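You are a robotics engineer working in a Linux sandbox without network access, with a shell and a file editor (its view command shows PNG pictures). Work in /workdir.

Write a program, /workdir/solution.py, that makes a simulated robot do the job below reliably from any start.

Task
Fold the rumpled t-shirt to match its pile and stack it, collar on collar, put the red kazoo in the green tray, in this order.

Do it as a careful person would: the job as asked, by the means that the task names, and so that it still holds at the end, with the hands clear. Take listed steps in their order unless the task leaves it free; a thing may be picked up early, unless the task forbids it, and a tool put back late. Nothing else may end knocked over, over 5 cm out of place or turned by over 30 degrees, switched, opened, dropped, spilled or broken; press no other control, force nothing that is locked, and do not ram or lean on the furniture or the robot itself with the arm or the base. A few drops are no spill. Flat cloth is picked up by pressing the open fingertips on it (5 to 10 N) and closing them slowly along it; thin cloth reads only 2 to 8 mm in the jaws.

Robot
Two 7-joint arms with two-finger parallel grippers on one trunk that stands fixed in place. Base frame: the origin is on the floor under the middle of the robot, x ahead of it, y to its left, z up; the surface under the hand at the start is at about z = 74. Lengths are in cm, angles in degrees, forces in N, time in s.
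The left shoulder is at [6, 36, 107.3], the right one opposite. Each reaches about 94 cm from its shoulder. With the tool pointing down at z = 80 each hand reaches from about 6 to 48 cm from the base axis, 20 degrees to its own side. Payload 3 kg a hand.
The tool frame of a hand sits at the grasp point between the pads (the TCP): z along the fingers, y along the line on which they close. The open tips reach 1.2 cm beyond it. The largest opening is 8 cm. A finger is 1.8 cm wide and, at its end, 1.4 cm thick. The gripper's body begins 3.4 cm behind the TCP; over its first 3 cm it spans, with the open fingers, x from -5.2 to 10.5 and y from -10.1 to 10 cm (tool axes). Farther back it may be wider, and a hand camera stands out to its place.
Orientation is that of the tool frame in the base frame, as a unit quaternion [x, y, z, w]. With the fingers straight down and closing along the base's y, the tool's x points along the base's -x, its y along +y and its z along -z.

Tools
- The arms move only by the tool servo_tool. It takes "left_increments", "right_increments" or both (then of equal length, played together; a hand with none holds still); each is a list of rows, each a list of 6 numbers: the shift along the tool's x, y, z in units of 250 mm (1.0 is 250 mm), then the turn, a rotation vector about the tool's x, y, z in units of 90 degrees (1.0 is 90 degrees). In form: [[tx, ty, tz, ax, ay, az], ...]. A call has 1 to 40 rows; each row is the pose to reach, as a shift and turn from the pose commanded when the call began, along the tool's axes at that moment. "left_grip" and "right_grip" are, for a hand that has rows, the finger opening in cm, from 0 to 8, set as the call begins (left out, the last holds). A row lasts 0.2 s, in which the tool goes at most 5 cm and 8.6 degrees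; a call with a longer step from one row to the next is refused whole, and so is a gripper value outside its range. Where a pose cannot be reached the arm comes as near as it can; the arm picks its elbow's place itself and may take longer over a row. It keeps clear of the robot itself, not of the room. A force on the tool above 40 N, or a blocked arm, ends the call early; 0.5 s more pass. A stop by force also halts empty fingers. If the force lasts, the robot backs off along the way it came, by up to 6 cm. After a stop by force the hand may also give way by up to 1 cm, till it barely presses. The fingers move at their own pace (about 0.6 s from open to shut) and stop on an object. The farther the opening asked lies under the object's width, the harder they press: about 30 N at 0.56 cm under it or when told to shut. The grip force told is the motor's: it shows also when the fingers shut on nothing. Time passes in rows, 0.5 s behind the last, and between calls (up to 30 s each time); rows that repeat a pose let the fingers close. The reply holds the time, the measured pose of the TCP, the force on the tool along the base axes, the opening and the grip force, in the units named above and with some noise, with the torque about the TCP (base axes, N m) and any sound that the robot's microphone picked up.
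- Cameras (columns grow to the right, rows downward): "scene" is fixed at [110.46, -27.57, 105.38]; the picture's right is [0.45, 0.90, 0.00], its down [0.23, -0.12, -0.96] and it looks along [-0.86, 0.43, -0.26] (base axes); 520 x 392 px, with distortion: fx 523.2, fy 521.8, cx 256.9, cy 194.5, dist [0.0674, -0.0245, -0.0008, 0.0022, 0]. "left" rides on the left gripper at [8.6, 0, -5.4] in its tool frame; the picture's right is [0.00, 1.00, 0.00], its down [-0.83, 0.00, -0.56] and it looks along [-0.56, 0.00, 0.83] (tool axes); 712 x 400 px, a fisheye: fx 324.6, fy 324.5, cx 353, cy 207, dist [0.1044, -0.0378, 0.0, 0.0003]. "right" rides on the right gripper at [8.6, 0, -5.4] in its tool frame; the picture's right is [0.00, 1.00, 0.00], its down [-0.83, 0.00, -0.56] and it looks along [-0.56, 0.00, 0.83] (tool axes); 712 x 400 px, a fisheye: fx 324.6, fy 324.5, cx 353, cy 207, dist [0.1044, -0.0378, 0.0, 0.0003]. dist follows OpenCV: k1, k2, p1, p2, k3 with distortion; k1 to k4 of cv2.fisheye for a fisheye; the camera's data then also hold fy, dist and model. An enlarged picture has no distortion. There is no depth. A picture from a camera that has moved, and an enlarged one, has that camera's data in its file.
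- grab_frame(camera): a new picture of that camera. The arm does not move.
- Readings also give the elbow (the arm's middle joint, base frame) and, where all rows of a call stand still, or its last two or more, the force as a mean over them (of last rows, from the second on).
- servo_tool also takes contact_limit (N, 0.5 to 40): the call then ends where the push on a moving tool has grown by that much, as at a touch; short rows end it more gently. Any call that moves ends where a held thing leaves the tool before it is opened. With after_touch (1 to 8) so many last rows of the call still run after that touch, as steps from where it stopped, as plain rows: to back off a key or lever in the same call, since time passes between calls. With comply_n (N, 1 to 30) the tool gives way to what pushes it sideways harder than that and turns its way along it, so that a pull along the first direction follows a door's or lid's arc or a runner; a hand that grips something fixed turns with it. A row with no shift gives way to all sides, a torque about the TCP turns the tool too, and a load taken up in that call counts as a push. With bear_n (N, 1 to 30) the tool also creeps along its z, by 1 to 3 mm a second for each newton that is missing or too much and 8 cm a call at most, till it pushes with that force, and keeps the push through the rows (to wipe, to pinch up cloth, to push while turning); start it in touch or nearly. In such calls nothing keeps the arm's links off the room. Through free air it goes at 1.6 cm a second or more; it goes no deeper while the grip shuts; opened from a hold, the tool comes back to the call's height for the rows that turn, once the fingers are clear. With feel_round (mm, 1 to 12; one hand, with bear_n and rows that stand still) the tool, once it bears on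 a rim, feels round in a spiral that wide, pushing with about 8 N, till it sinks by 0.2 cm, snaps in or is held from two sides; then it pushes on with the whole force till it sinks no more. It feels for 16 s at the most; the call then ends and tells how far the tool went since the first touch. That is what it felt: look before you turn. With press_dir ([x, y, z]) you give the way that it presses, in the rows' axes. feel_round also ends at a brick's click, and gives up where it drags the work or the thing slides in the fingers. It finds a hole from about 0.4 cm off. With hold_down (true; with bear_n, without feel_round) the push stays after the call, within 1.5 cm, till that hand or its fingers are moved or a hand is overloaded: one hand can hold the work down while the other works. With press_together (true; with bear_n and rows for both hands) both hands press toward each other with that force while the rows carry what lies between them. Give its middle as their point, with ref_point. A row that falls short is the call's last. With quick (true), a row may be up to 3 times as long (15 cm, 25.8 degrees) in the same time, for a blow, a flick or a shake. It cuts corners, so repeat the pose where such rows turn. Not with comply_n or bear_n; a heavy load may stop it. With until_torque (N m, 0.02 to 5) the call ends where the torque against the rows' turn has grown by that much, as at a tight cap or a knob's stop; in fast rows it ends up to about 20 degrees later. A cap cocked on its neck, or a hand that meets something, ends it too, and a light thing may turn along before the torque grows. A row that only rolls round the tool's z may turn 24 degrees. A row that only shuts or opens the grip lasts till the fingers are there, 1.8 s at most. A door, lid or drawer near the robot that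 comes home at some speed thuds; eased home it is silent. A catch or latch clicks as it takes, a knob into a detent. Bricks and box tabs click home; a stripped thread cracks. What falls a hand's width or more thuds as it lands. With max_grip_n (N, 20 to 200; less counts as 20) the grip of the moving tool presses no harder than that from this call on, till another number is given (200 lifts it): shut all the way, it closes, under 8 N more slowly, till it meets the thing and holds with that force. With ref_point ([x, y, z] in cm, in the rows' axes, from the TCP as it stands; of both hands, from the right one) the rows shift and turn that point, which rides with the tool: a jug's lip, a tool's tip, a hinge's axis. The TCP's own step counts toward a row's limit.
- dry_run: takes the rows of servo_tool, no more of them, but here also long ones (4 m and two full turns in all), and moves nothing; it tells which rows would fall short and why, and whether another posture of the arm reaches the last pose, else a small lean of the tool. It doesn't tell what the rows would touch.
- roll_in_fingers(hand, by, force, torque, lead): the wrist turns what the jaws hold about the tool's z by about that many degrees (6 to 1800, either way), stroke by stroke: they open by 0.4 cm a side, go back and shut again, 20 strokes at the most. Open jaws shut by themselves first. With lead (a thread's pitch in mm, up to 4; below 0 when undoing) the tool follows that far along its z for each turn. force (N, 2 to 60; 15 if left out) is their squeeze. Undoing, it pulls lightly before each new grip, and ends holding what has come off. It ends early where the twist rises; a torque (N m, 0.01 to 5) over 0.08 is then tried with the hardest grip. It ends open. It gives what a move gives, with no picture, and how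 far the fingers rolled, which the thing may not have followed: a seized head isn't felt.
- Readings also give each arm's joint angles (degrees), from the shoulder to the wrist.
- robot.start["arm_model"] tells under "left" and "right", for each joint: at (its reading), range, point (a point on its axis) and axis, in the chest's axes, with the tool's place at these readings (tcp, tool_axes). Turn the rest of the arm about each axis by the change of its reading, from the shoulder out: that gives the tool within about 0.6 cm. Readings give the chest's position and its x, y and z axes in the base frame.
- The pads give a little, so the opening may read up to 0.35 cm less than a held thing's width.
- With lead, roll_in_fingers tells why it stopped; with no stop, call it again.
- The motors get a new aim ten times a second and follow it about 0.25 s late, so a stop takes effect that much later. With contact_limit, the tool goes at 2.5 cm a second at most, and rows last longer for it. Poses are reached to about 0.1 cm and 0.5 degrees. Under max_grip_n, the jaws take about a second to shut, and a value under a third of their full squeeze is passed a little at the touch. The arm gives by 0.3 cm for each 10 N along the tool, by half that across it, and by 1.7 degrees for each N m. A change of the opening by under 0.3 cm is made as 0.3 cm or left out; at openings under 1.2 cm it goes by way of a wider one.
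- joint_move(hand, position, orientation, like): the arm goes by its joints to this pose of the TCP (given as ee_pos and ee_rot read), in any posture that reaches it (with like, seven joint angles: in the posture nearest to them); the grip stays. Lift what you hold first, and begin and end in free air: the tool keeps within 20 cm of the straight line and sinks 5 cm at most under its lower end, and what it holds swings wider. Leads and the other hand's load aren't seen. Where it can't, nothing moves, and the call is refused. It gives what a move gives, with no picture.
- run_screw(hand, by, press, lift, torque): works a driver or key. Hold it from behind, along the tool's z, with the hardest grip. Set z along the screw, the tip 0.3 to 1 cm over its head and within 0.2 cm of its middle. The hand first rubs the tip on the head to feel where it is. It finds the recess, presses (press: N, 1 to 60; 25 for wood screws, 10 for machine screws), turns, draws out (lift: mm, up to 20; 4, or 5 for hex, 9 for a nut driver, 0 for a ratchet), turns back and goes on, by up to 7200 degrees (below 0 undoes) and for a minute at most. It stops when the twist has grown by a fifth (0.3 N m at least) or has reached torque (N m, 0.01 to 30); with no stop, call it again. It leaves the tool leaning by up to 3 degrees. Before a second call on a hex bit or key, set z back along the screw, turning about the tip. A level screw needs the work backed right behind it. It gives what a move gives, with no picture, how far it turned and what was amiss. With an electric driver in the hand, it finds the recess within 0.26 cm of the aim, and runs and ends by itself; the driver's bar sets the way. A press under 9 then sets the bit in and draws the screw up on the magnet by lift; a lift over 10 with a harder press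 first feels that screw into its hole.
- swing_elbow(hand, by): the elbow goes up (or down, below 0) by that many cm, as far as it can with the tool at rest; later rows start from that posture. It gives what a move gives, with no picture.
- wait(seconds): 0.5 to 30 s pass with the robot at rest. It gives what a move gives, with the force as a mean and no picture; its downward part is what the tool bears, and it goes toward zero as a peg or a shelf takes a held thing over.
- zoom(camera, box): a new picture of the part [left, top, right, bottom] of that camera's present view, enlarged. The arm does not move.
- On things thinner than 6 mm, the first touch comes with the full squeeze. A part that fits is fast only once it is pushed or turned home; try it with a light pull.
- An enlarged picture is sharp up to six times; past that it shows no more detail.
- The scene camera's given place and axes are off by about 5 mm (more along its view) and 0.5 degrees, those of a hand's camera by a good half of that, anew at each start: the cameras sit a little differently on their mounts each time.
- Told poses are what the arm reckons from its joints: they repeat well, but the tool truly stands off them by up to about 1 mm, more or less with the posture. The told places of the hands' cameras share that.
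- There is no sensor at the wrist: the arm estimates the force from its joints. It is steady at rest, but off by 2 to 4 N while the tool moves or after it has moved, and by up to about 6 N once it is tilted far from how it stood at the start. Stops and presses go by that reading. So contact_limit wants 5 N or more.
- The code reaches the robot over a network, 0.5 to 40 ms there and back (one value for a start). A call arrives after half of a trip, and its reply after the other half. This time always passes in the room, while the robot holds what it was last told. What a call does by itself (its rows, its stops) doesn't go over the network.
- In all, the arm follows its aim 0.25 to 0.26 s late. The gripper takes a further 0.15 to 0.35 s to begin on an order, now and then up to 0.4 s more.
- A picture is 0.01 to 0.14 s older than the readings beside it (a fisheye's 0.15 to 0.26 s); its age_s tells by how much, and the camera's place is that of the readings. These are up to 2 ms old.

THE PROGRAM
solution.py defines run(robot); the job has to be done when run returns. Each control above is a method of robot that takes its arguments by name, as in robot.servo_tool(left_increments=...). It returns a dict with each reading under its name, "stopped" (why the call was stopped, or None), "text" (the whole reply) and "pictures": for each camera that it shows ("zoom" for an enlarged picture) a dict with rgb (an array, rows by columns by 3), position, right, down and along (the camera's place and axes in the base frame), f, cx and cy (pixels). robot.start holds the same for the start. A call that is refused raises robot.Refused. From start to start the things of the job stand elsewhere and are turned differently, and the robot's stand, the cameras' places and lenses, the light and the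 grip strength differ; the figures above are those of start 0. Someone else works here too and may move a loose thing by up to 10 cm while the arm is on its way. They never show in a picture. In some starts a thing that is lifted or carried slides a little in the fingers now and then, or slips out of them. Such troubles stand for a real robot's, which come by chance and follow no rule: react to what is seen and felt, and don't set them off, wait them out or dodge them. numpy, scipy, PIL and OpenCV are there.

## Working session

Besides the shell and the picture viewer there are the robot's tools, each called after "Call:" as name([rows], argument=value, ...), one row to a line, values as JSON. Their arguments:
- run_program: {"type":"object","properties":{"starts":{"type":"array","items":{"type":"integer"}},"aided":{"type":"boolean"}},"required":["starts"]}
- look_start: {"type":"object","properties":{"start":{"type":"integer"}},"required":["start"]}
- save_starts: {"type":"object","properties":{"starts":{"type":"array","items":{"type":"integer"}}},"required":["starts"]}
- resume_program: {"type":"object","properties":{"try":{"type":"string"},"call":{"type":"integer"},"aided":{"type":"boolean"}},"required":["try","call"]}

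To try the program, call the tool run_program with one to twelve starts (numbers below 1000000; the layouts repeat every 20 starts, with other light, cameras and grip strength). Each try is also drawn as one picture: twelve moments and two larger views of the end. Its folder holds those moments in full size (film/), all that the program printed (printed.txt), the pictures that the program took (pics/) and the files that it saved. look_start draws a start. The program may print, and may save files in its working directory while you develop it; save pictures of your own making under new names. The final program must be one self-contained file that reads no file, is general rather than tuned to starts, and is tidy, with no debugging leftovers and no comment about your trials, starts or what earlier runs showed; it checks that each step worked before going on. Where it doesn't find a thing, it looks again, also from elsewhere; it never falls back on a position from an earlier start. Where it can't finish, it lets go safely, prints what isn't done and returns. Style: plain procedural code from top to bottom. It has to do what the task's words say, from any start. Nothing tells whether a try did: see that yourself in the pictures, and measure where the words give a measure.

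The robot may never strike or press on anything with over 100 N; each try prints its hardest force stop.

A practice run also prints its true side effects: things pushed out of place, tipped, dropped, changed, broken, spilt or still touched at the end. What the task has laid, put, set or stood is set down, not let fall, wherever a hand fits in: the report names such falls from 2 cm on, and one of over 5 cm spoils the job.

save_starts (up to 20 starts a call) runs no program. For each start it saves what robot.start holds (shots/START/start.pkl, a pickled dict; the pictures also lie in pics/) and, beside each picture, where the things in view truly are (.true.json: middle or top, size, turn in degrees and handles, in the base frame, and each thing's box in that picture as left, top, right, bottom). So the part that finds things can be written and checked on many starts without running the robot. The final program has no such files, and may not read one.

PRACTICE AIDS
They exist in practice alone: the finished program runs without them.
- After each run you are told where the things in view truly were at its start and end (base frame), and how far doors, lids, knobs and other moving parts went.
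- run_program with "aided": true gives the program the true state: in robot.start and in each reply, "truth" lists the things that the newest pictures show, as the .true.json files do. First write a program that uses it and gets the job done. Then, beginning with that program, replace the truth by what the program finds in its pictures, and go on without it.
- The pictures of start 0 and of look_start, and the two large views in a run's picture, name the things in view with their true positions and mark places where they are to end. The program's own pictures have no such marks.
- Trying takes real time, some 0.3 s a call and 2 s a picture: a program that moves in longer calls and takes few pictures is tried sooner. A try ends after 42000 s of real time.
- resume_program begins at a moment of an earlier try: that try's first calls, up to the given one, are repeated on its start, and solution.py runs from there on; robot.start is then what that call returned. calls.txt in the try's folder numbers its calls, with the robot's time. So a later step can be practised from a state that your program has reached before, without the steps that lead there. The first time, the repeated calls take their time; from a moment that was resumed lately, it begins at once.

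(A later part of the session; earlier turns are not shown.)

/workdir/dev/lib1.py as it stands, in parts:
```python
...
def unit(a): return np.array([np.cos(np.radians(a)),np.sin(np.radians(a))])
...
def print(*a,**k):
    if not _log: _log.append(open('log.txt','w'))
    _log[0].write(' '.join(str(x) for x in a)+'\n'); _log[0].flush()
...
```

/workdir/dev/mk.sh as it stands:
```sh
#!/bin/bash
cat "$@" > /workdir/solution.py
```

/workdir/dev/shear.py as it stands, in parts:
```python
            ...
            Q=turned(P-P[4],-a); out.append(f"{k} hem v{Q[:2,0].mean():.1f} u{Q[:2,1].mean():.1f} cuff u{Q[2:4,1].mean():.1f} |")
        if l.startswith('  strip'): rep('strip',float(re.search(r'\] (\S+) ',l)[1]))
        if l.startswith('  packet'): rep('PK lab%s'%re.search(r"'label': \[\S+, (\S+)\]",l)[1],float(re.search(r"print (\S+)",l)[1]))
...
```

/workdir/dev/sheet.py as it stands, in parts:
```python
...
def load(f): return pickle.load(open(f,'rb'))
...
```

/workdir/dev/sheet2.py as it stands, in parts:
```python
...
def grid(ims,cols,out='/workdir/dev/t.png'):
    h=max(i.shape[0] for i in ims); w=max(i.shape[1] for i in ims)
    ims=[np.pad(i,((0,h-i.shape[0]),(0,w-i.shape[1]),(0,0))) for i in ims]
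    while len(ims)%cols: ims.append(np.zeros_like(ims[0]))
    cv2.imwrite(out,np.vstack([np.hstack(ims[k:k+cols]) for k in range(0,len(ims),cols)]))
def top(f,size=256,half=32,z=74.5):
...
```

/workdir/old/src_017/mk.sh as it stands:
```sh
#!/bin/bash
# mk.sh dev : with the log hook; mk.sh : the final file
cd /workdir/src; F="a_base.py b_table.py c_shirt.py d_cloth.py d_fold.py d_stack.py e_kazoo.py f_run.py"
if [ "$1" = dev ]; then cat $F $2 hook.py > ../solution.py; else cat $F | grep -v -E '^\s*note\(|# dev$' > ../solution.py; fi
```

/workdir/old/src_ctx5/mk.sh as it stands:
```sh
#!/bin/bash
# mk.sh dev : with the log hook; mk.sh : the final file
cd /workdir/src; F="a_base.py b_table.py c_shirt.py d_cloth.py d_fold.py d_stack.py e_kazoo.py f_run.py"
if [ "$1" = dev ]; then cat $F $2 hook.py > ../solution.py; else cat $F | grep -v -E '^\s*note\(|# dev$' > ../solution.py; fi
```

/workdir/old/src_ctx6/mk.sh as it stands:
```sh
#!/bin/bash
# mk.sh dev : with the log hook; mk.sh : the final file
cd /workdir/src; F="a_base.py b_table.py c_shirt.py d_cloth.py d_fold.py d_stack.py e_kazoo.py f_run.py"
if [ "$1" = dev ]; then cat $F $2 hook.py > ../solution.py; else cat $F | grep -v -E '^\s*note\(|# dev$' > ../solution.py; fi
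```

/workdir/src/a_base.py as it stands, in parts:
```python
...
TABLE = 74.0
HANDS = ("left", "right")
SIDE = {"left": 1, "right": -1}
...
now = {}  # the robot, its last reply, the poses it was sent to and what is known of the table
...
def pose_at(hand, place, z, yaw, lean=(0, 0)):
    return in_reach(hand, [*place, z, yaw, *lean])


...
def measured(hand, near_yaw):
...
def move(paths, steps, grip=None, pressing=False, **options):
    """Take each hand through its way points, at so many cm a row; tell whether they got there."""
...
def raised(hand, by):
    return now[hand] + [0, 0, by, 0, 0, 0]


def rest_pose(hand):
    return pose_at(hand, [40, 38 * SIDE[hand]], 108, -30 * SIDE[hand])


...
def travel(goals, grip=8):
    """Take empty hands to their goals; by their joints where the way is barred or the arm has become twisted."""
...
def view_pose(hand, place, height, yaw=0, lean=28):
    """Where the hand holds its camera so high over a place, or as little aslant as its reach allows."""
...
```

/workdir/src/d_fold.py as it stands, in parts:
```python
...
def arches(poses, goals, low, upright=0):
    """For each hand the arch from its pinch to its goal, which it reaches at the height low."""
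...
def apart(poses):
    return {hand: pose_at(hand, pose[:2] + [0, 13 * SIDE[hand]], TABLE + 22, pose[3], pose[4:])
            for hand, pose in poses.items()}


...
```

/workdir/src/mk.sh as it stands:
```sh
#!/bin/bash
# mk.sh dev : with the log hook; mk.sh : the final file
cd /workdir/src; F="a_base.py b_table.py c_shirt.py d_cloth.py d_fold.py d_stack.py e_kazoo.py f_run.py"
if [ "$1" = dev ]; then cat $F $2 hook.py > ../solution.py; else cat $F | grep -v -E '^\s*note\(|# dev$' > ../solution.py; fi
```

```bash
cd /workdir; python3 - <<'E'
import re,glob
for f in sorted(glob.glob('runs/017_start*/log.txt')+glob.glob('runs/021_start*/log.txt')):
    for l in open(f):
        if 'DRY' in l or 'changed by as much' in l: continue
        if re.search('out of reach|STOP|REFUSED',l):
            m=re.match(r'\[(\d+)\] t\S+ n\d+ \S+ \S+ (\S+)',l)
            why=re.search(r'\(row \d+: ([^;]*); short by ([\d.]+)',l)
            J=re.findall(r'J\[(-?\d+,-?\d+,-?\d+,-?\d+)',l)
            print(f.split('/')[1][1:].replace('_start',':'),m and (m[1],m[2][:34]),why.groups() if why else re.findall(r'stopped in[^;(]*\([^)]*\): (.{45})',l),J)
E
```

```text
17:24 ('176', 'set_kazoo_down<put_kazoo_in_tray') ['the held thing left the tool; the commanded p'] ['43,7,-12,166']
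17:24 ('183', 'pick_kazoo<put_kazoo_in_tray') ['the force on the tool passed its limit at 40 '] ['29,19,-4,159']
17:24 ('191', 'pick_kazoo<put_kazoo_in_tray') ['the force on the tool passed its limit at 40 '] ['32,19,-5,158']
17:24 ('192', 'pick_kazoo<put_kazoo_in_tray') ['the force on the tool passed its limit at 40 '] ['34,19,-6,159']
17:24 ('199', 'pick_kazoo<put_kazoo_in_tray') ['the force on the tool passed its limit at 40 '] ['33,19,-5,158']
17:24 ('215', 'pick_kazoo<put_kazoo_in_tray') ['the force on the tool passed its limit at 40 '] ['36,19,-7,158']
21:42 ('170', 'set_kazoo_down<put_kazoo_in_tray') ['the held thing left the tool; the commanded p'] ['-8,34,39,125']
21:43 ('75', 'nip<pinch<fold_in_half') ['the force on the tool passed its limit at 40 '] ['30,32,20,143', '161,-29,-148,159']
21:43 ('179', 'see_shirt<see_strip') ('the arm would meet the other arm', '6.2') ['-85,-24,99,125', '-12,0,49,126']
21:43 ('189', 'fold_in_half<fold_and_stack') ('the arm would meet the other arm', '2.1') ['-105,-30,135,125', '42,35,-19,106']
21:43 ('190', 'put_down<fold_in_half<fold_and_sta') ('the arm would meet the other arm', '1.3') ['-124,-29,156,125', '-3,45,31,103']
21:46 ('106', 'nip<pinch<fold_side') ['the force on the tool passed its limit at 40 '] ['28,21,7,154', '27,17,1,166']
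21:47 ('63', 'let_go<fold_in_half<fold_and_stack') ('the arm would meet the other arm', '0.9') ['12,36,7,125', '12,79,39,54']
21:47 ('86', 'set_kazoo_down<put_kazoo_in_tray') ['the held thing left the tool; the commanded p'] ['-1,19,17,142']
21:49 ('158', 'fold_in_half<fold_and_stack') ('the arm would meet the other arm', '1.7') ['-42,-68,100,150', '52,9,-14,151']
21:52 ('42', 'pinch<fold_side<fold_sides') ['the force on the tool passed its limit at 40 '] ['33,25,16,146', '-32,17,39,165']
21:53 ('29', 'pinch<hang_and_spread<spread') ['the force on the tool passed its limit at 40 '] ['21,23,19,143']
21:54 ('92', 'let_go<fold_in_half<fold_and_stack') ('joint 1, 2 at its end (1 is at the shoulder)', '0.7') ['7,43,12,104', '164,-99,-96,67']
21:54 ('93', 'let_go<fold_in_half<fold_and_stack') ('joint 1, 2 at its end (1 is at the shoulder)', '2.6') ['6,45,12,101', '164,-98,-96,67']
21:54 ('116', 'set_kazoo_down<put_kazoo_in_tray') ['the held thing left the tool; the commanded p'] ['-16,3,24,170']
```

```bash
cd /workdir; cat dev/lg.sh; dev/lg.sh 021 46 104 108 330; echo; dev/lg.sh 021 52 41 45 330; echo; dev/lg.sh 021 53 28 31 330; echo; dev/lg.sh 021 54 88 94 300
```

```text
#!/bin/bash
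# lg.sh run start from to [width]
awk -v a=$3 -v b=$4 '{ if (match($0,/^\[[0-9]+\]/)) n=substr($0,2,RLENGTH-2)+0; if (n>=a && n<=b) print }' /workdir/runs/$1_start$2/log.txt | sed -E "s/\{'centre'.*//; s/ real[0-9]+ cpu[0-9.]+//; s/<fold_and_stack//; s/ e\[-?0\.[01],-?0\.[01],-?0\.[012]\]//g; s/; another posture of the arm reaches the last pose//g; s/\[\[.*\]\]$//" | sed -E "s/,? ?\"(left|right) joints allow[^\"]*\"//g; s/ hand out of reach, approached as far as the arm can//g; s/ \(1 is at the shoulder\)//g; s/ J\[[^]]*\]//g; s/<spread//g; s/ \[\] $//" | cut -c1-${5:-260}
[104] t263.8 n13 pinch<fold_side<fold_sides l[34.4,10.3,75.5] F[-2.1,-2.2,4.8] g3.15/0.0 E[22,26,134] r[34.6,-21.1,75.6] e[0.2,-0.1,0.3] F[-0.4,-0.3,3.4] g3.22/0.1 E[21,-28,135]  
[105] t264.5 n1 pinch<fold_side<fold_sides l[34.4,10.3,75.5] e[0.0,-0.0,0.3] F[-1.5,0.4,9.3] g3.15/0.1 E[22,26,134] r[34.7,-21.0,75.6] e[0.2,-0.1,0.4] F[-0.9,-0.5,3.1] g3.22/0.1 E[21,-28,135]  
[106] t265.7 n3 nip<pinch<fold_side l[34.4,10.2,75.6] e[0.0,-0.1,-1.1] F[0.3,0.1,2.7] g0.25/23.7 E[22,26,134] r[34.7,-21.1,75.6] e[0.3,-0.1,-1.0] F[-1.2,-0.6,3.6] g0.23/23.9 E[21,-28,135] ['stops so far: 1, the hardest at 40 N', 'stopped in row 1 (right hand): the force on the tool passed its limit at 40 N (the readings are from
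[107] t269.8 n14 fold_side<fold_sides l[44.5,12.2,76.6] F[-0.3,-0.1,0.2] g0.25/24.0 E[25,29,133] r[55.8,-16.9,76.5] F[-1.3,-1.3,-0.8] g0.23/24.4 E[28,-27,130] ['stops so far: 1, the hardest at 40 N'] 
[108] t276.1 n5 let_go<fold_side<fold_sides l[47.5,12.8,81.6] F[0.1,-0.6,-0.7] g2.46/0.1 E[23,31,135] r[58.8,-16.3,81.4] e[-0.0,0.0,-0.3] F[0.6,0.3,-1.9] g2.44/0.1 E[26,-28,132] ['stops so far: 1, the hardest at 40 N'] 

[42] t108.4 n13 pinch<fold_side<fold_sides l[30.0,0.6,75.5] F[-0.4,-0.5,0.5] g3.21/0.1 E[22,23,133] r[33.4,-31.5,75.7] e[0.1,-0.4,0.3] F[-2.1,1.2,2.7] g3.18/0.0 E[22,-40,136] ['stops so far: 1, the hardest at 40 N', 'stopped in row 13 (right hand): the force on the tool passed its limit at 40 N (the readings are from after the s
[43] t114.3 n3 nip<pinch<fold_side l[30.0,0.7,77.0] F[-0.4,0.1,-1.9] g0.36/5.4 E[21,24,134] r[33.5,-31.5,77.1] F[0.5,-0.4,0.2] g0.37/9.7 E[20,-38,137] ['stops so far: 1, the hardest at 40 N'] 
[44] t117.7 n14 fold_side<fold_sides l[37.8,3.6,76.7] F[-0.3,-1.9,0.0] g0.36/4.7 E[24,26,132] r[56.1,-22.5,76.6] F[0.0,-1.2,2.3] g0.39/10.0 E[29,-34,130] ['stops so far: 1, the hardest at 40 N'] 
[45] t119.6 n5 let_go<fold_side<fold_sides l[40.7,4.7,81.7] F[-0.3,0.1,0.6] g2.36/0.0 E[22,29,135] r[59.1,-21.5,81.6] F[-0.1,0.2,-0.5] g2.38/0.0 E[27,-34,132] ['stops so far: 1, the hardest at 40 N'] 

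[29] t61.8 n9 pinch<hang_and_spread l[37.9,3.8,77.7] e[0.0,0.1,2.4] F[-0.5,-0.4,2.0] g3.98/0.0 E[23,26,133] ['stops so far: 1, the hardest at 40 N', 'stopped in row 7 (left hand): the force on the tool passed its limit at 40 N (the readings are from after the stop); the commanded pose is now the measured one'] STOP
[30] t63.6 n3 nip<pinch<hang_and_spread l[37.9,3.8,79.1] F[0.5,0.7,-1.0] g0.19/26.1 E[23,27,134] ['stops so far: 1, the hardest at 40 N'] 
  lay cost 12.6 [ 35. -18.] 0 1
  lay cost 0.4 [ 71. -14.] 0 -1
[31] t67.2 n11 lay_out<hang_and_spread l[32.2,7.9,109.9] e[0.2,0.0,-0.1] F[-0.9,-1.7,-0.9] g0.19/26.2 E[-6,36,138] r[31.9,-35.1,110.0] F[2.0,0.1,-2.2] g0.26/25.9 E[-16,-38,131] ['stops so far: 1, the hardest at 40 N'] 

[88] t210.8 n9 pinch<fold_in_half l[31.5,-3.2,75.8] e[-0.0,-0.0,0.4] F[-1.1,1.5,9.4] g4.93/0.0 E[24,22,130] r[37.5,-16.2,75.6] e[-0.1,-0.3,0.3] F[0.3,2.0,3.2] g4.96/0.0 E[28,-37,132]  
[89] t211.5 n1 pinch<fold_in_half l[31.5,-3.2,75.7] e[-0.0,-0.0,0.3] F[-1.2,1.5,10.2] g4.93/0.1 E[24,22,130] r[37.6,-16.2,75.6] e[-0.1,-0.3,0.4] F[-0.4,1.1,9.7] g4.96/0.1 E[28,-37,132]  
[90] t217.4 n3 nip<pinch<fold_in_half l[31.4,-3.2,76.8] F[1.1,-0.2,-2.0] g0.31/20.1 E[23,22,131] r[37.5,-16.3,76.8] e[-0.1,-0.3,0.1] F[3.3,2.7,-1.8] g0.41/43.6 E[26,-37,133]  
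[91] t221.8 n18 fold_in_half l[64.6,12.3,77.3] F[0.3,-0.3,-0.9] g0.31/20.2 E[32,31,126] r[71.2,-0.4,77.3] e[-0.1,-0.3,-0.1] F[0.1,1.1,-1.0] g0.41/44.2 E[39,-38,109]  
[92] t227.7 n6 let_go<fold_in_half l[67.6,13.8,77.3] e[-1.5,-0.8,-5.1] F[-0.4,-0.8,0.4] g3.54/0.1 E[33,31,125] r[73.6,0.7,77.3] e[-2.2,-1.4,-5.1] F[1.8,1.4,0.7] g3.5/0.0 E[38,-37,102] ['right: row 3 (row 3: joint 1, 2 at its end; short by 0.7 cm and 0.0 degrees)'] 
[93] t228.5 n3 let_go<fold_in_half l[69.1,14.5,77.4] e[0.0,-0.1,-5.0] F[0.4,0.0,-1.7] g3.54/0.1 E[34,31,124] r[73.6,0.7,77.3] e[-2.2,-1.4,-5.1] F[2.7,0.8,0.0] g3.5/0.2 E[38,-37,102] ['right: row 1 (row 1: joint 1, 2 at its end; short by 2.6 cm and 0.0 degrees)'] 
[94] t229.8 n3 fold_in_half l[69.0,27.5,96.0] e[-0.2,0.0,0.0] F[0.1,0.2,0.8] g3.54/0.0 E[25,36,134] r[73.4,-12.4,96.0] F[0.7,1.7,-0.6] g3.5/0.0 E[36,-48,114]  
```

```bash
cd /workdir; python3 - <<'E'
exec(open('dev/sheet2.py').read().split("if __name__")[0])
import re
ims=[]
for s,keys in ((42,None),(49,None)):
    L=[l for l in open(f'runs/021_start{s}/log.txt') if re.match(r'\[\d+\] PIC',l) and re.search('fold_sides|see_strip|see_packet',l)]
    ns=[int(re.match(r'\[(\d+)',l)[1]) for l in L][:5]
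    first=ns[0]
    fs=sorted(glob.glob(f'/workdir/runs/021_start{s}/p*.pkl')); prev=[f for f in fs if int(f.split('/')[-1][1:4])<first][-1]
    ims+=[top(prev,300,30)]+[top(glob.glob(f'/workdir/runs/021_start{s}/p{n:03d}_*')[0],300,30) for n in ns]
grid(ims,6)
E
```

```text
(no output)
```

View /workdir/dev/t.png

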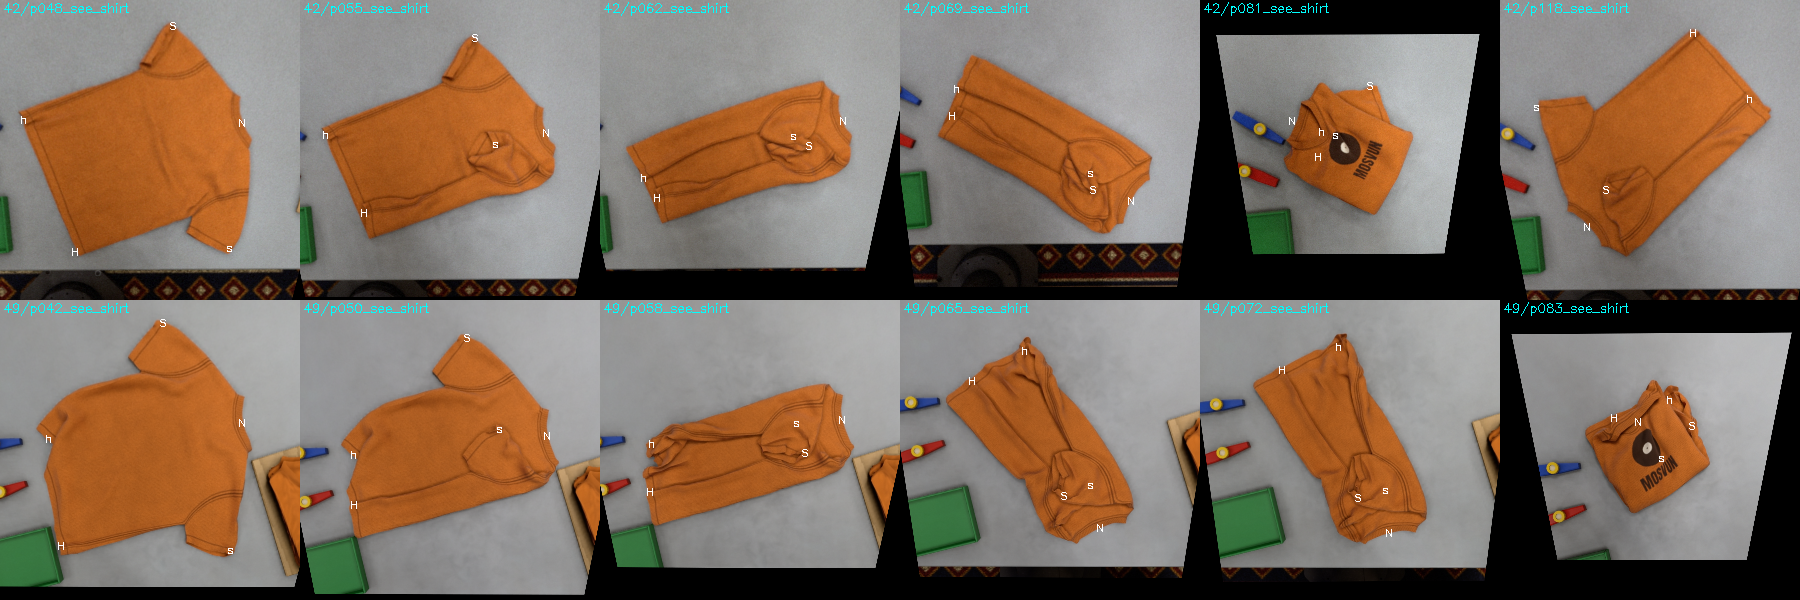

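```bash
cd /workdir; python3 - <<'E'
import pickle,glob
for s in (49,):
  last=None
  for f in sorted(glob.glob(f'runs/021_start{s}/p*.pkl')):
    T=pickle.load(open(f,'rb'))[1] or []
    o=[(t['name'][:6],t['centre'][:2],t['yaw']) for t in T if ('tray' in t['name'] or (t['name'].startswith('folded') and t['centre'][2]>76.5)) and 'yaw' in t]
    print(f.split('/')[-1][:10],o)
E
grep "flat?" runs/021_start49/log.txt
```

```text
  flat? [ 0.7  2.2  2.2 99. ] overlap 0.55 front False score 78 missing 253 out 0
  flat? [2.8 2.6 0.7 0.6] overlap 0.96 front True score 172 missing 0 out 0
  flat? [2.5 1.  4.  1.3] overlap 0.94 front False score 139 missing 5 out 0
  flat? [ 3.4  7.8  4.4 99. ] overlap 0.52 front False score 63 missing 253 out 22
  flat? [ 0.8  0.2 99.   6.8] overlap 0.61 front False score 86 missing 257 out 0
  flat? [1.8 1.5 1.6 0.6] overlap 0.94 front False score 147 missing 0 out 0Traceback (most recent call last):
  File "<stdin>", line 6, in <module>
KeyError: 'centre'
```

```bash
cd /workdir; python3 - <<'E'
import pickle,glob
for s in (49,):
  last=None
  for f in sorted(glob.glob(f'runs/021_start{s}/p*.pkl')):
    T=pickle.load(open(f,'rb'))[1] or []
    o=[(t['name'][:6],t['centre'][:2],t['yaw']) for t in T if 'centre' in t and ('tray' in t['name'] or (t['name'].startswith('folded') and t['centre'][2]>76.5)) and 'yaw' in t]
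    if o!=last: print(f.split('/')[-1][:10],o)
    last=o
E
```

```text
p002_surve [('green ', [32.0, 22.8], -71.0)]
p004_look. [('folded', [42.3, -36.2], -72.0), ('green ', [32.0, 22.8], -71.0)]
p006_see_s [('green ', [32.0, 22.8], -71.0)]
p012_hang_ [('folded', [42.3, -36.2], -72.0), ('green ', [32.0, 22.8], -71.0)]
p022_see_s [('green ', [32.0, 22.8], -71.0)]
p032_see_s [('green ', [31.1, 23.5], -76.0)]
p081_look. [('folded', [42.0, -36.2], -71.0), ('green ', [31.1, 23.5], -76.0)]
p083_see_s [('green ', [31.1, 23.5], -76.0)]
p091_hang_ [('folded', [42.0, -36.2], -71.0), ('green ', [31.1, 23.5], -76.0)]
p100_see_s [('green ', [31.1, 23.5], -76.0)]
p106_hang_ [('folded', [42.0, -36.2], -71.0), ('green ', [31.1, 23.5], -76.0)]
p115_see_s [('green ', [31.1, 23.5], -76.0)]
p173_look. [('folded', [40.8, -35.6], -65.0), ('green ', [31.1, 23.5], -76.0)]
p175_see_s [('green ', [31.1, 23.5], -76.0)]
```

```bash
cd /workdir; python3 - <<'E'
import re,glob
rows=[]
for f in sorted(glob.glob('runs/01[5-7]_start*/log.txt')+glob.glob('runs/021_start*/log.txt')):
    flat=None; cur=None
    for l in open(f):
        if 'flat?' in l: flat=l
        if 'first crease' in l and flat:
            m=[float(x) for x in re.search(r'\[(.*?)\]',flat)[1].split()]
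            cur=[f.split('/')[1].replace('_start',':'),m,re.search(r'overlap (\S+)',flat)[1],re.search(r'score (\S+)',flat)[1],'crease']; rows.append(cur)
        if cur:
            if l.startswith('  strip'): cur[4]='strip'
            if l.startswith('  packet'): cur[4]='packet '+' '.join(re.findall(r"'(?:long|wide)': ([\d.]+)",l))
            if l.startswith('  drag cost'): cur[4]='OK'
            if 'AGAIN' in l: cur=None
for r in sorted(rows,key=lambda r:max(r[1][0],r[1][2])): print(r[0],r[1],*r[2:])
E
```

```text
021:42 [0.3, 1.0, 0.4, 1.2] 0.93 144 OK
017:37 [0.2, 0.7, 0.5, 3.2] 0.95 151 OK
015:2 [0.1, 0.9, 0.6, 0.4] 0.96 153 OK
015:9 [0.2, 1.1, 0.6, 2.7] 0.93 137 OK
017:28 [0.6, 1.3, 0.5, 1.4] 0.94 143 OK
017:35 [0.6, 0.8, 0.3, 1.1] 0.95 151 OK
015:1 [0.8, 0.5, 0.2, 1.6] 0.95 151 OK
015:0 [0.7, 1.2, 0.9, 2.4] 0.93 139 OK
017:25 [0.8, 0.5, 0.9, 1.7] 0.96 154 OK
017:34 [0.4, 2.3, 0.9, 0.6] 0.95 151 OK
021:42 [1.0, 1.3, 0.8, 3.5] 0.93 141 packet 23.4 22.4
021:59 [0.3, 2.2, 1.0, 2.4] 0.95 146 OK
015:18 [1.1, 0.2, 0.6, 1.7] 0.93 144 OK
021:43 [1.2, 0.1, 0.8, 1.5] 0.94 144 strip
017:24 [1.3, 1.2, 0.6, 1.2] 0.94 147 OK
015:16 [1.3, 2.1, 1.4, 0.9] 0.91 133 OK
021:52 [1.4, 1.3, 0.5, 1.3] 0.95 151 OK
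021:46 [1.0, 2.8, 1.6, 1.5] 0.94 144 OK
021:54 [0.8, 2.7, 1.6, 0.4] 0.95 145 OK
017:34 [0.2, 0.4, 1.7, 0.8] 0.96 155 packet 23.1 21.3
021:47 [1.7, 0.9, 0.4, 1.1] 0.95 154 OK
017:31 [1.8, 0.8, 0.9, 1.5] 0.96 156 OK
021:49 [1.8, 1.5, 1.6, 0.6] 0.94 147 packet 25.4 19.6
017:24 [0.5, 0.3, 1.9, 0.8] 0.94 144 OK
017:30 [0.9, 0.1, 1.9, 1.0] 0.93 141 strip
021:55 [1.4, 1.4, 2.0, 0.6] 0.94 140 OK
015:7 [0.9, 1.8, 2.2, 1.7] 0.91 126 strip
017:39 [2.2, 2.1, 2.2, 1.5] 0.91 127 crease
015:14 [2.4, 0.5, 0.4, 3.1] 0.93 127 strip
017:23 [0.5, 0.1, 2.4, 3.9] 0.94 147 OK
021:50 [2.6, 2.5, 1.0, 1.5] 0.94 147 OK
021:44 [2.7, 2.7, 2.2, 0.1] 0.92 134 OK
015:6 [3.0, 0.4, 2.2, 0.9] 0.91 126 strip
017:27 [1.0, 3.1, 3.1, 0.2] 0.93 139 packet 25.1 21.4
017:27 [1.5, 1.5, 3.2, 2.9] 0.91 128 strip
015:13 [3.4, 1.3, 3.0, 1.8] 0.92 134 OK
017:39 [3.4, 1.6, 0.4, 0.6] 0.94 146 OK
021:43 [3.8, 3.5, 0.6, 0.3] 0.94 146 strip
021:53 [3.8, 0.6, 3.0, 3.2] 0.92 128 OK
015:3 [4.0, 0.1, 3.1, 3.5] 0.93 136 strip
021:49 [2.5, 1.0, 4.0, 1.3] 0.94 139 packet 21.6 21.4
015:6 [4.2, 0.7, 1.6, 1.7] 0.93 135 OK
```

```bash
cd /workdir; python3 - <<'E'
import re,glob
for f in sorted(glob.glob('runs/01[67]_start*/log.txt')+glob.glob('runs/021_start*/log.txt')):
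    pk=dr=way=None; g=None
    for l in open(f):
        if l.startswith('  packet'): pk=l
        if l.startswith('  drag cost'): dr=l.strip()
        if l.startswith('  way'): way=l
        if ' drag_to_pile<' in l: g=re.search(r' g([\d.]+)/',l)[1]
        if l.startswith('  stacked'):
            print(f.split('/')[1].replace('_start',':'),re.findall(r"'(?:angle|long|wide)': ([-\d.]+)",pk),re.search(r"'label': (\[.*?\])",pk)[1],'pr',re.search(r'print (\S+)',pk)[1],dr[10:].replace('.0',''),'g',g,'=>',l[10:].split('misses')[0])
E
```

```text
017:23 ['-153.4', '23.0', '17.5'] [-0.3, 1.0] pr -153 24 [[0, 1], [18, 0], [21, -135], [30, -60]] g 0.53 => [0.2 0.2] 0 
017:24 ['93.5', '22.4', '19.4'] [-0.6, -1.4] pr 88 7.1 [[19, -67], [10, 0], [3, 5], [30, 0]] g 0.3 => [ 0.9 -0.2] -4 Traceback (most recent call last):
  File "<stdin>", line 8, in <module>
TypeError: 'NoneType' object is not subscriptable
```

```bash
cd /workdir; cat > dev/dr.py <<'E'
import re,glob,sys
for f in sorted(sum([glob.glob(f'/workdir/runs/{r}_start*/log.txt') for r in sys.argv[1].split(',')],[])):
    pk=dr=way=None; g=None
    for l in open(f):
        if l.startswith('  packet'): pk=l
        if l.startswith('  drag cost'): dr=l.strip()
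        if re.search(r'cpu\S+ drag_to_pile<',l) and 'DRY' not in l: g=re.search(r' g([\d.]+)/',l)[1]
        if l.startswith('  stacked'):
            print(f.split('/')[3].replace('_start',':'),re.findall(r"'(?:angle|long|wide)': ([-\d.]+)",pk),re.search(r"'label': (\[.*?\])",pk)[1],'pr',re.search(r'print (\S+)',pk)[1],dr[10:].replace('.0',''),'g',g,'=>',l[10:].split('misses')[0])
E
python3 dev/dr.py 016,017,021
```

```text
017:23 ['-153.4', '23.0', '17.5'] [-0.3, 1.0] pr -153 24 [[0, 1], [18, 0], [21, -135], [30, -60]] g 0.53 => [0.2 0.2] 0 
017:24 ['93.5', '22.4', '19.4'] [-0.6, -1.4] pr 88 7.1 [[19, -67], [10, 0], [3, 5], [30, 0]] g 0.3 => [ 0.9 -0.2] -4 
017:24 ['154.0', '21.9', '18.4'] [-0.9, -0.9] pr 156 6.6 [[17, -108], [1, 0], [4, -14], [30, 0]] g 0.59 => [ 1.7 -0.9] 0 
017:25 ['-140.5', '23.2', '17.9'] [-0.2, -0.3] pr -140 10.1 [[6, -11], [8, 0], [28, -179], [30, 0]] g 0.55 => [ 2.  -1.2] -5 
017:28 ['-150.3', '23.2', '18.3'] [-0.2, 0.1] pr -152 14.7 [[34, -122], [3, 0], [7, -42], [30, -60]] g 0.49 => [ 1.2 -0.2] -3 
017:31 ['82.6', '23.3', '18.3'] [-0.2, -0.7] pr 84 4.9 [[14, -27], [3, 0], [6, -20], [30, 0]] g 0.43 => [0.4 0. ] 7 
017:34 ['29.1', '22.0', '17.9'] [-0.8, -0.3] pr 31 4.8 [[4, 27], [8, 0], [4, -14], [30, -30]] g 0.62 => [-0.1 -0. ] 9 
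017:35 ['143.9', '22.9', '19.2'] [-0.3, -0.1] pr 142 7.2 [[17, -106], [3, 0], [2, -14], [30, -15]] g 0.43 => [ 0.6 -0.4] 1 
017:37 ['77.1', '23.7', '19.8'] [0.1, -0.5] pr 77 3 [[12, -23], [7, 0], [10, -19], [30, -15]] g 0.62 => [ 0.3 -0.1] 3 
017:39 ['34.6', '22.0', '18.5'] [-0.8, 0.6] pr 34 2.8 [[5, 16], [10, 0], [4, -15], [30, -15]] g 0.67 => [ 1.7 -0.9] -3 
021:42 ['125.0', '22.4', '17.3'] [-0.6, 0.2] pr 127 25.8 [[9, -33], [5, 0], [3, -38], [30, -60]] g 0.49 => [ 1.9 -0.4] -1 
021:44 ['34.4', '23.2', '18.4'] [-0.2, 1.5] pr 34 1.9 [[5, 9], [10, 0], [5, -10], [30, 0]] g 0.54 => [ 1.7 -0.4] 0 
021:46 ['27.8', '21.9', '18.4'] [-0.8, 0.2] pr 29 4.1 [[4, 24], [6, 0], [1, -2], [30, -30]] g 0.71 => [ 1.2 -0.2] 1 
021:47 ['91.9', '22.7', '17.9'] [-0.5, -0.7] pr 90 7.9 [[16, -57], [7, 0], [3, -5], [30, 0]] g 0.61 => [ 0.7 -0.6] 1 
021:50 ['26.6', '21.9', '19.1'] [-0.8, 1.6] pr 26 2.1 [[0, -0], [11, 0], [6, 12], [30, -15]] g 0.71 => [0.2 0.3] 4 
021:52 ['39.0', '22.1', '18.2'] [-0.8, 0.6] pr 35 11.5 [[11, 39], [14, 0], [12, -42], [30, -60]] g 0.64 => [ 0.9 -0.1] -3 
021:53 ['26.6', '22.6', '19.6'] [-0.5, 0.4] pr 28 1.7 [[6, 11], [12, 0], [1, -2], [30, 0]] g 0.67 => [0.3 0.4] 8 
021:54 ['30.7', '22.2', '18.3'] [-0.7, 0.4] pr 31 4.6 [[4, 24], [8, 0], [4, -14], [30, -30]] g 0.71 => [0.7 0.2] 3 
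021:55 ['41.8', '22.3', '18.1'] [-0.7, -0.0] pr 43 5.1 [[9, 31], [6, 0], [8, -30], [30, -30]] g 0.58 => [-0.2  0.1] 9 
021:59 ['27.6', '22.6', '18.5'] [-0.5, -0.1] pr 29 2.4 [[4, 15], [9, 0], [3, -6], [30, -15]] g 0.62 => [-0. -0.] 5 
```

```bash
cd /workdir; python3 -c "
from PIL import Image
im=Image.open('runs/021_start55/film.png'); print(im.size)
w,h=im.size
im.crop((0,int(h*0.55),w,h)).save('dev/t.png')"
```

```text
(1280, 1000)
```

View /workdir/dev/t.png

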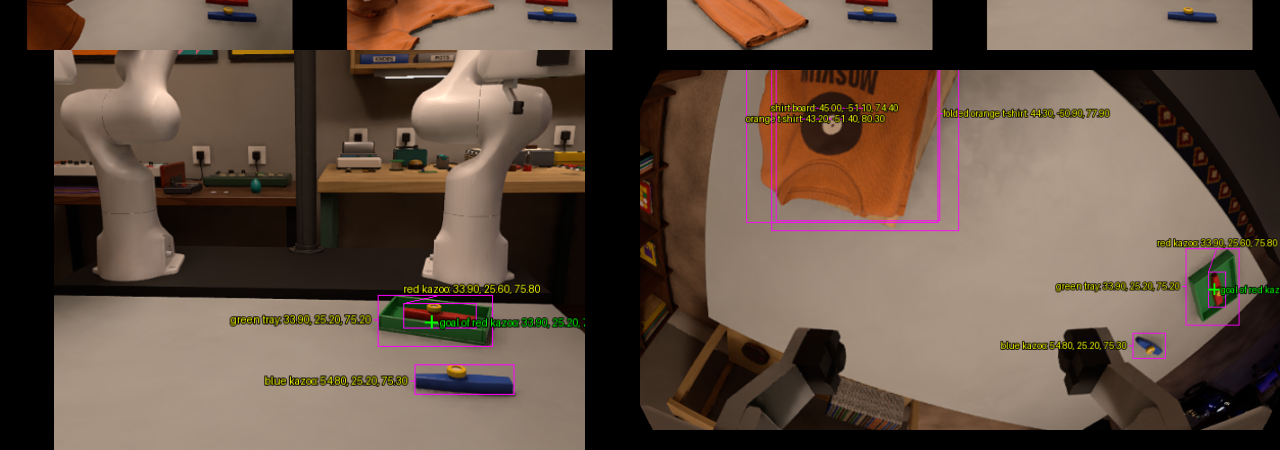

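```bash
cd /workdir; cp -r src old/src_021; python3 - <<'E'
exec(open('dev/ed.py').read())
import os; os.chdir('/workdir/src')
print(open('/workdir/dev/ed.py').read())
E
python3 - <<'E'
import re,glob
C=[]
for f in sorted(glob.glob('/workdir/runs/017_start*/log.txt')+glob.glob('/workdir/runs/021_start*/log.txt')):
    for l in open(f):
        if l.startswith('  strip'): a=float(re.search(r'\] (\S+)',l)[1])
        if l.startswith('   pair'): p=[[float(x) for x in s.split()] for s in re.findall(r'\[(.*?)\]',l)[:2]]
        if re.search(r' pinch<fold_in_half',l) and ' n1 ' not in l: C.append((p[0],p[1],a))
print(len(C)); open('/workdir/src/xh_cases.py','w').write('CASES = '+repr(C)+'\n')
E
```

```text
def sub(f,a,b):
    s=open('/workdir/src/'+f).read(); assert s.count(a)==1,(f,a,s.count(a)); open('/workdir/src/'+f,'w').write(s.replace(a,b))
def between(f,a,b,new):
    s=open('/workdir/src/'+f).read(); i=s.index(a); j=s.index(b,i) if b else len(s); open('/workdir/src/'+f,'w').write(s[:i]+new+s[j:])

29
```

```bash
cd /workdir; cat > /tmp/xh.py <<'E'

def run(robot):
    now.update(robot=robot, reply=robot.start)
    now.update({hand: measured(hand, 0) for hand in HANDS})
    V = (now['id'] // 20) % 3
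    cases = [c for c in CASES if c[1][0] < 47]
    if (now['id'] // 60) % 2: cases = cases[::-1]
    for left, right, angle in cases:
        up = unit(angle)
        poses = {'left': np.array(left), 'right': np.array(right)}
        for p in poses.values(): p[2] = TABLE + 4.6
        mid = (poses['left'][:2] + poses['right'][:2]) / 2 - 19 * up
        travel({"left": rest_pose("left"), "right": view_pose("right", mid, 58, lean=22)})
        J = lambda: ' '.join(str(np.round(now['reply'][h + '_joint angles'][:4]).astype(int).tolist()).replace(' ', '') for h in HANDS)
        j0 = J()
        if V == 0:
            move({h: [p] for h, p in apart(poses).items()}, 9, grip=5); j1 = J()
            ok = move({h: [p + [0, 0, 9.8, 0, 0, 0], p] for h, p in poses.items()}, [9, 4.8])
        else:
            way = {h: [pose_at(h, [62, 30 * SIDE[h]], TABLE + 24, p[3], p[4:])] * (V == 2) + [pose_at(h, [max(p[0], 52), p[1] + 13 * SIDE[h]], TABLE + 17, p[3], p[4:])] for h, p in poses.items()}
            move(way, 9, grip=5); j1 = J()
            ok = move({h: [p + [0, 0, 3.8, 0, 0, 0], p] for h, p in poses.items()}, [9, 4.8])
        j2 = J()
        ok2 = move(arches(poses, {h: p[:2] - 36 * up for h, p in poses.items()}, TABLE + 8), 3)
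        print('CASE', V, left[:2], j0, '|', j1, '|', j2, '|', J(), ok, ok2)
        move({hand: [raised(hand, 8), pose] for hand, pose in apart({hand: now[hand] for hand in HANDS}).items()}, 9)
E
cat src/xh_cases.py /tmp/xh.py > src/xh.py; src/mk.sh dev xh.py
```

```text
(no output)
```

Call:
run_program(starts=[2,22,42,62,82,102], aided=true)

```text
start 2: the program ran to its end; ended at 260 s after 92 calls; force stops 0; side effects: none; picture: runs/022_start2/film.png
truly, at the start (base frame, cm): orange t-shirt middle [64.8, -31.0, 76.7], its own corners (two of the hem, then the upper outer ends) [[64.9, -30.0, 74.1], [61.8, -34.9, 74.1], [59.5, -38.2, 74.2], [70.0, -23.4, 74.1]], the middle of its top edge [54.9, -34.9, 74.3], 24% lying open; red kazoo middle [59.6, 5.9, 75.3], turned 67.0 degrees; green tray top [45.9, 5.9, 74.5], turned -84.0 degrees; blue kazoo middle [68.5, 4.3, 75.3], turned -120.0 degrees; green tray middle [45.9, 5.9, 75.2], turned -84.0 degrees; folded orange t-shirt middle [56.7, -72.4, 77.9], turned -105.0 degrees; folded orange t-shirt middle [57.2, -73.1, 75.8], turned -107.0 degrees; shirt board middle [57.3, -72.9, 74.4], turned -106.0 degrees
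truly, at the end (base frame, cm): orange t-shirt middle [64.8, -31.0, 76.7], its own corners (two of the hem, then the upper outer ends) [[64.9, -30.0, 74.1], [61.8, -34.9, 74.1], [59.5, -38.2, 74.2], [70.0, -23.4, 74.1]], the middle of its top edge [54.9, -34.9, 74.3], 24% lying open; red kazoo middle [59.6, 5.9, 75.3], turned 67.0 degrees; green tray top [45.9, 5.9, 74.5], turned -84.0 degrees; blue kazoo middle [68.5, 4.3, 75.3], turned -120.0 degrees; green tray middle [45.9, 5.9, 75.2], turned -84.0 degrees; guitar body middle [81.9, 1.0, 58.3], turned -90.0 degrees

start 22: the program ran to its end; ended at 221 s after 84 calls; force stops 0; side effects: none; picture: runs/022_start22/film.png
truly, at the start (base frame, cm): orange t-shirt middle [64.8, -31.0, 76.7], its own corners (two of the hem, then the upper outer ends) [[64.9, -30.0, 74.1], [61.8, -34.9, 74.1], [59.5, -38.2, 74.2], [70.0, -23.4, 74.1]], the middle of its top edge [54.9, -34.9, 74.3], 24% lying open; red kazoo middle [59.6, 5.9, 75.3], turned 67.0 degrees; green tray top [45.9, 5.9, 74.5], turned -84.0 degrees; green tray middle [45.9, 5.9, 75.2], turned -84.0 degrees; blue kazoo middle [68.5, 4.3, 75.3], turned -120.0 degrees; folded orange t-shirt middle [56.7, -72.4, 77.9], turned -105.0 degrees; folded orange t-shirt middle [57.2, -73.1, 75.8], turned -107.0 degrees; shirt board middle [57.3, -72.9, 74.4], turned -106.0 degrees
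truly, at the end (base frame, cm): orange t-shirt middle [64.8, -31.0, 76.7], its own corners (two of the hem, then the upper outer ends) [[64.9, -30.0, 74.1], [61.8, -34.9, 74.1], [59.5, -38.2, 74.2], [70.0, -23.4, 74.1]], the middle of its top edge [54.9, -34.9, 74.3], 24% lying open; red kazoo middle [59.6, 5.9, 75.3], turned 67.0 degrees; green tray top [45.9, 5.9, 74.5], turned -84.0 degrees; blue kazoo middle [68.5, 4.3, 75.3], turned -120.0 degrees; green tray middle [45.9, 5.9, 75.2], turned -84.0 degrees

start 42: the program ran to its end; ended at 229 s after 80 calls; force stops 0; side effects: none; picture: runs/022_start42/film.png
truly, at the start (base frame, cm): orange t-shirt middle [64.8, -31.0, 76.7], its own corners (two of the hem, then the upper outer ends) [[64.9, -30.0, 74.1], [61.8, -34.9, 74.1], [59.5, -38.2, 74.2], [70.0, -23.4, 74.1]], the middle of its top edge [54.9, -34.9, 74.3], 24% lying open; red kazoo middle [59.6, 5.9, 75.3], turned 67.0 degrees; green tray top [45.9, 5.9, 74.5], turned -84.0 degrees; green tray middle [45.9, 5.9, 75.2], turned -84.0 degrees; blue kazoo middle [68.5, 4.3, 75.3], turned -120.0 degrees; folded orange t-shirt middle [56.7, -72.4, 77.9], turned -105.0 degrees
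truly, at the end (base frame, cm): orange t-shirt middle [64.8, -31.0, 76.7], its own corners (two of the hem, then the upper outer ends) [[64.9, -30.0, 74.1], [61.8, -34.9, 74.1], [59.5, -38.2, 74.2], [70.0, -23.4, 74.1]], the middle of its top edge [54.9, -34.9, 74.3], 24% lying open; red kazoo middle [59.6, 5.9, 75.3], turned 67.0 degrees; green tray top [45.9, 5.9, 74.5], turned -84.0 degrees; blue kazoo middle [68.5, 4.3, 75.3], turned -120.0 degrees; green tray middle [45.9, 5.9, 75.2], turned -84.0 degrees

start 62: the program ran to its end; ended at 259 s after 93 calls; force stops 0; side effects: none; picture: runs/022_start62/film.png
truly, at the start (base frame, cm): orange t-shirt middle [64.8, -31.0, 76.7], its own corners (two of the hem, then the upper outer ends) [[64.9, -30.0, 74.1], [61.8, -34.9, 74.1], [59.5, -38.2, 74.2], [70.0, -23.4, 74.1]], the middle of its top edge [54.9, -34.9, 74.3], 24% lying open; red kazoo middle [59.6, 5.9, 75.3], turned 67.0 degrees; green tray top [45.9, 5.9, 74.5], turned -84.0 degrees; blue kazoo middle [68.5, 4.3, 75.3], turned -120.0 degrees; green tray middle [45.9, 5.9, 75.2], turned -84.0 degrees
truly, at the end (base frame, cm): orange t-shirt middle [64.8, -31.0, 76.7], its own corners (two of the hem, then the upper outer ends) [[64.9, -30.0, 74.1], [61.8, -34.9, 74.1], [59.5, -38.2, 74.2], [70.0, -23.4, 74.1]], the middle of its top edge [54.9, -34.9, 74.3], 24% lying open; red kazoo middle [64.3, 3.0, 75.3], turned 84.0 degrees; green tray top [45.9, 5.9, 74.5], turned -84.0 degrees; blue kazoo middle [68.5, 4.3, 75.3], turned -120.0 degrees; green tray middle [45.9, 5.9, 75.2], turned -84.0 degrees

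start 82: the program ran to its end; ended at 220 s after 84 calls; force stops 0; side effects: none; picture: runs/022_start82/film.png
truly, at the start (base frame, cm): orange t-shirt middle [64.8, -31.0, 76.7], its own corners (two of the hem, then the upper outer ends) [[64.9, -30.0, 74.1], [61.8, -34.9, 74.1], [59.5, -38.2, 74.2], [70.0, -23.4, 74.1]], the middle of its top edge [54.9, -34.9, 74.3], 24% lying open; red kazoo middle [59.6, 5.9, 75.3], turned 67.0 degrees; green tray top [45.9, 5.9, 74.5], turned -84.0 degrees; green tray middle [45.9, 5.9, 75.2], turned -84.0 degrees; blue kazoo middle [68.5, 4.3, 75.3], turned -120.0 degrees
truly, at the end (base frame, cm): orange t-shirt middle [64.8, -31.0, 76.7], its own corners (two of the hem, then the upper outer ends) [[64.9, -30.0, 74.1], [61.8, -34.9, 74.1], [59.5, -38.2, 74.2], [70.0, -23.4, 74.1]], the middle of its top edge [54.9, -34.9, 74.3], 24% lying open; red kazoo middle [59.6, 5.9, 75.3], turned 67.0 degrees; green tray top [45.9, 5.9, 74.5], turned -84.0 degrees; blue kazoo middle [68.5, 4.3, 75.3], turned -120.0 degrees; green tray middle [45.9, 5.9, 75.2], turned -84.0 degrees

start 102: the program ran to its end; ended at 231 s after 80 calls; force stops 0; side effects: none; picture: runs/022_start102/film.png
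truly, at the start (base frame, cm): orange t-shirt middle [64.8, -31.0, 76.7], its own corners (two of the hem, then the upper outer ends) [[64.9, -30.0, 74.1], [61.8, -34.9, 74.1], [59.5, -38.2, 74.2], [70.0, -23.4, 74.1]], the middle of its top edge [54.9, -34.9, 74.3], 24% lying open; red kazoo middle [59.6, 5.9, 75.3], turned 67.0 degrees; green tray top [45.9, 5.9, 74.5], turned -84.0 degrees; green tray middle [45.9, 5.9, 75.2], turned -84.0 degrees; blue kazoo middle [68.5, 4.3, 75.3], turned -120.0 degrees; folded orange t-shirt middle [56.7, -72.4, 77.9], turned -105.0 degrees; folded orange t-shirt middle [57.2, -73.1, 75.8], turned -107.0 degrees; shirt board middle [57.3, -72.9, 74.4], turned -106.0 degrees
truly, at the end (base frame, cm): orange t-shirt middle [64.8, -31.0, 76.7], its own corners (two of the hem, then the upper outer ends) [[64.9, -30.0, 74.1], [61.8, -34.9, 74.1], [59.5, -38.2, 74.2], [70.0, -23.4, 74.1]], the middle of its top edge [54.9, -34.9, 74.3], 24% lying open; red kazoo middle [59.6, 5.9, 75.3], turned 67.0 degrees; green tray top [45.9, 5.9, 74.5], turned -84.0 degrees; blue kazoo middle [68.5, 4.3, 75.3], turned -120.0 degrees; green tray middle [45.9, 5.9, 75.2], turned -84.0 degrees
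```

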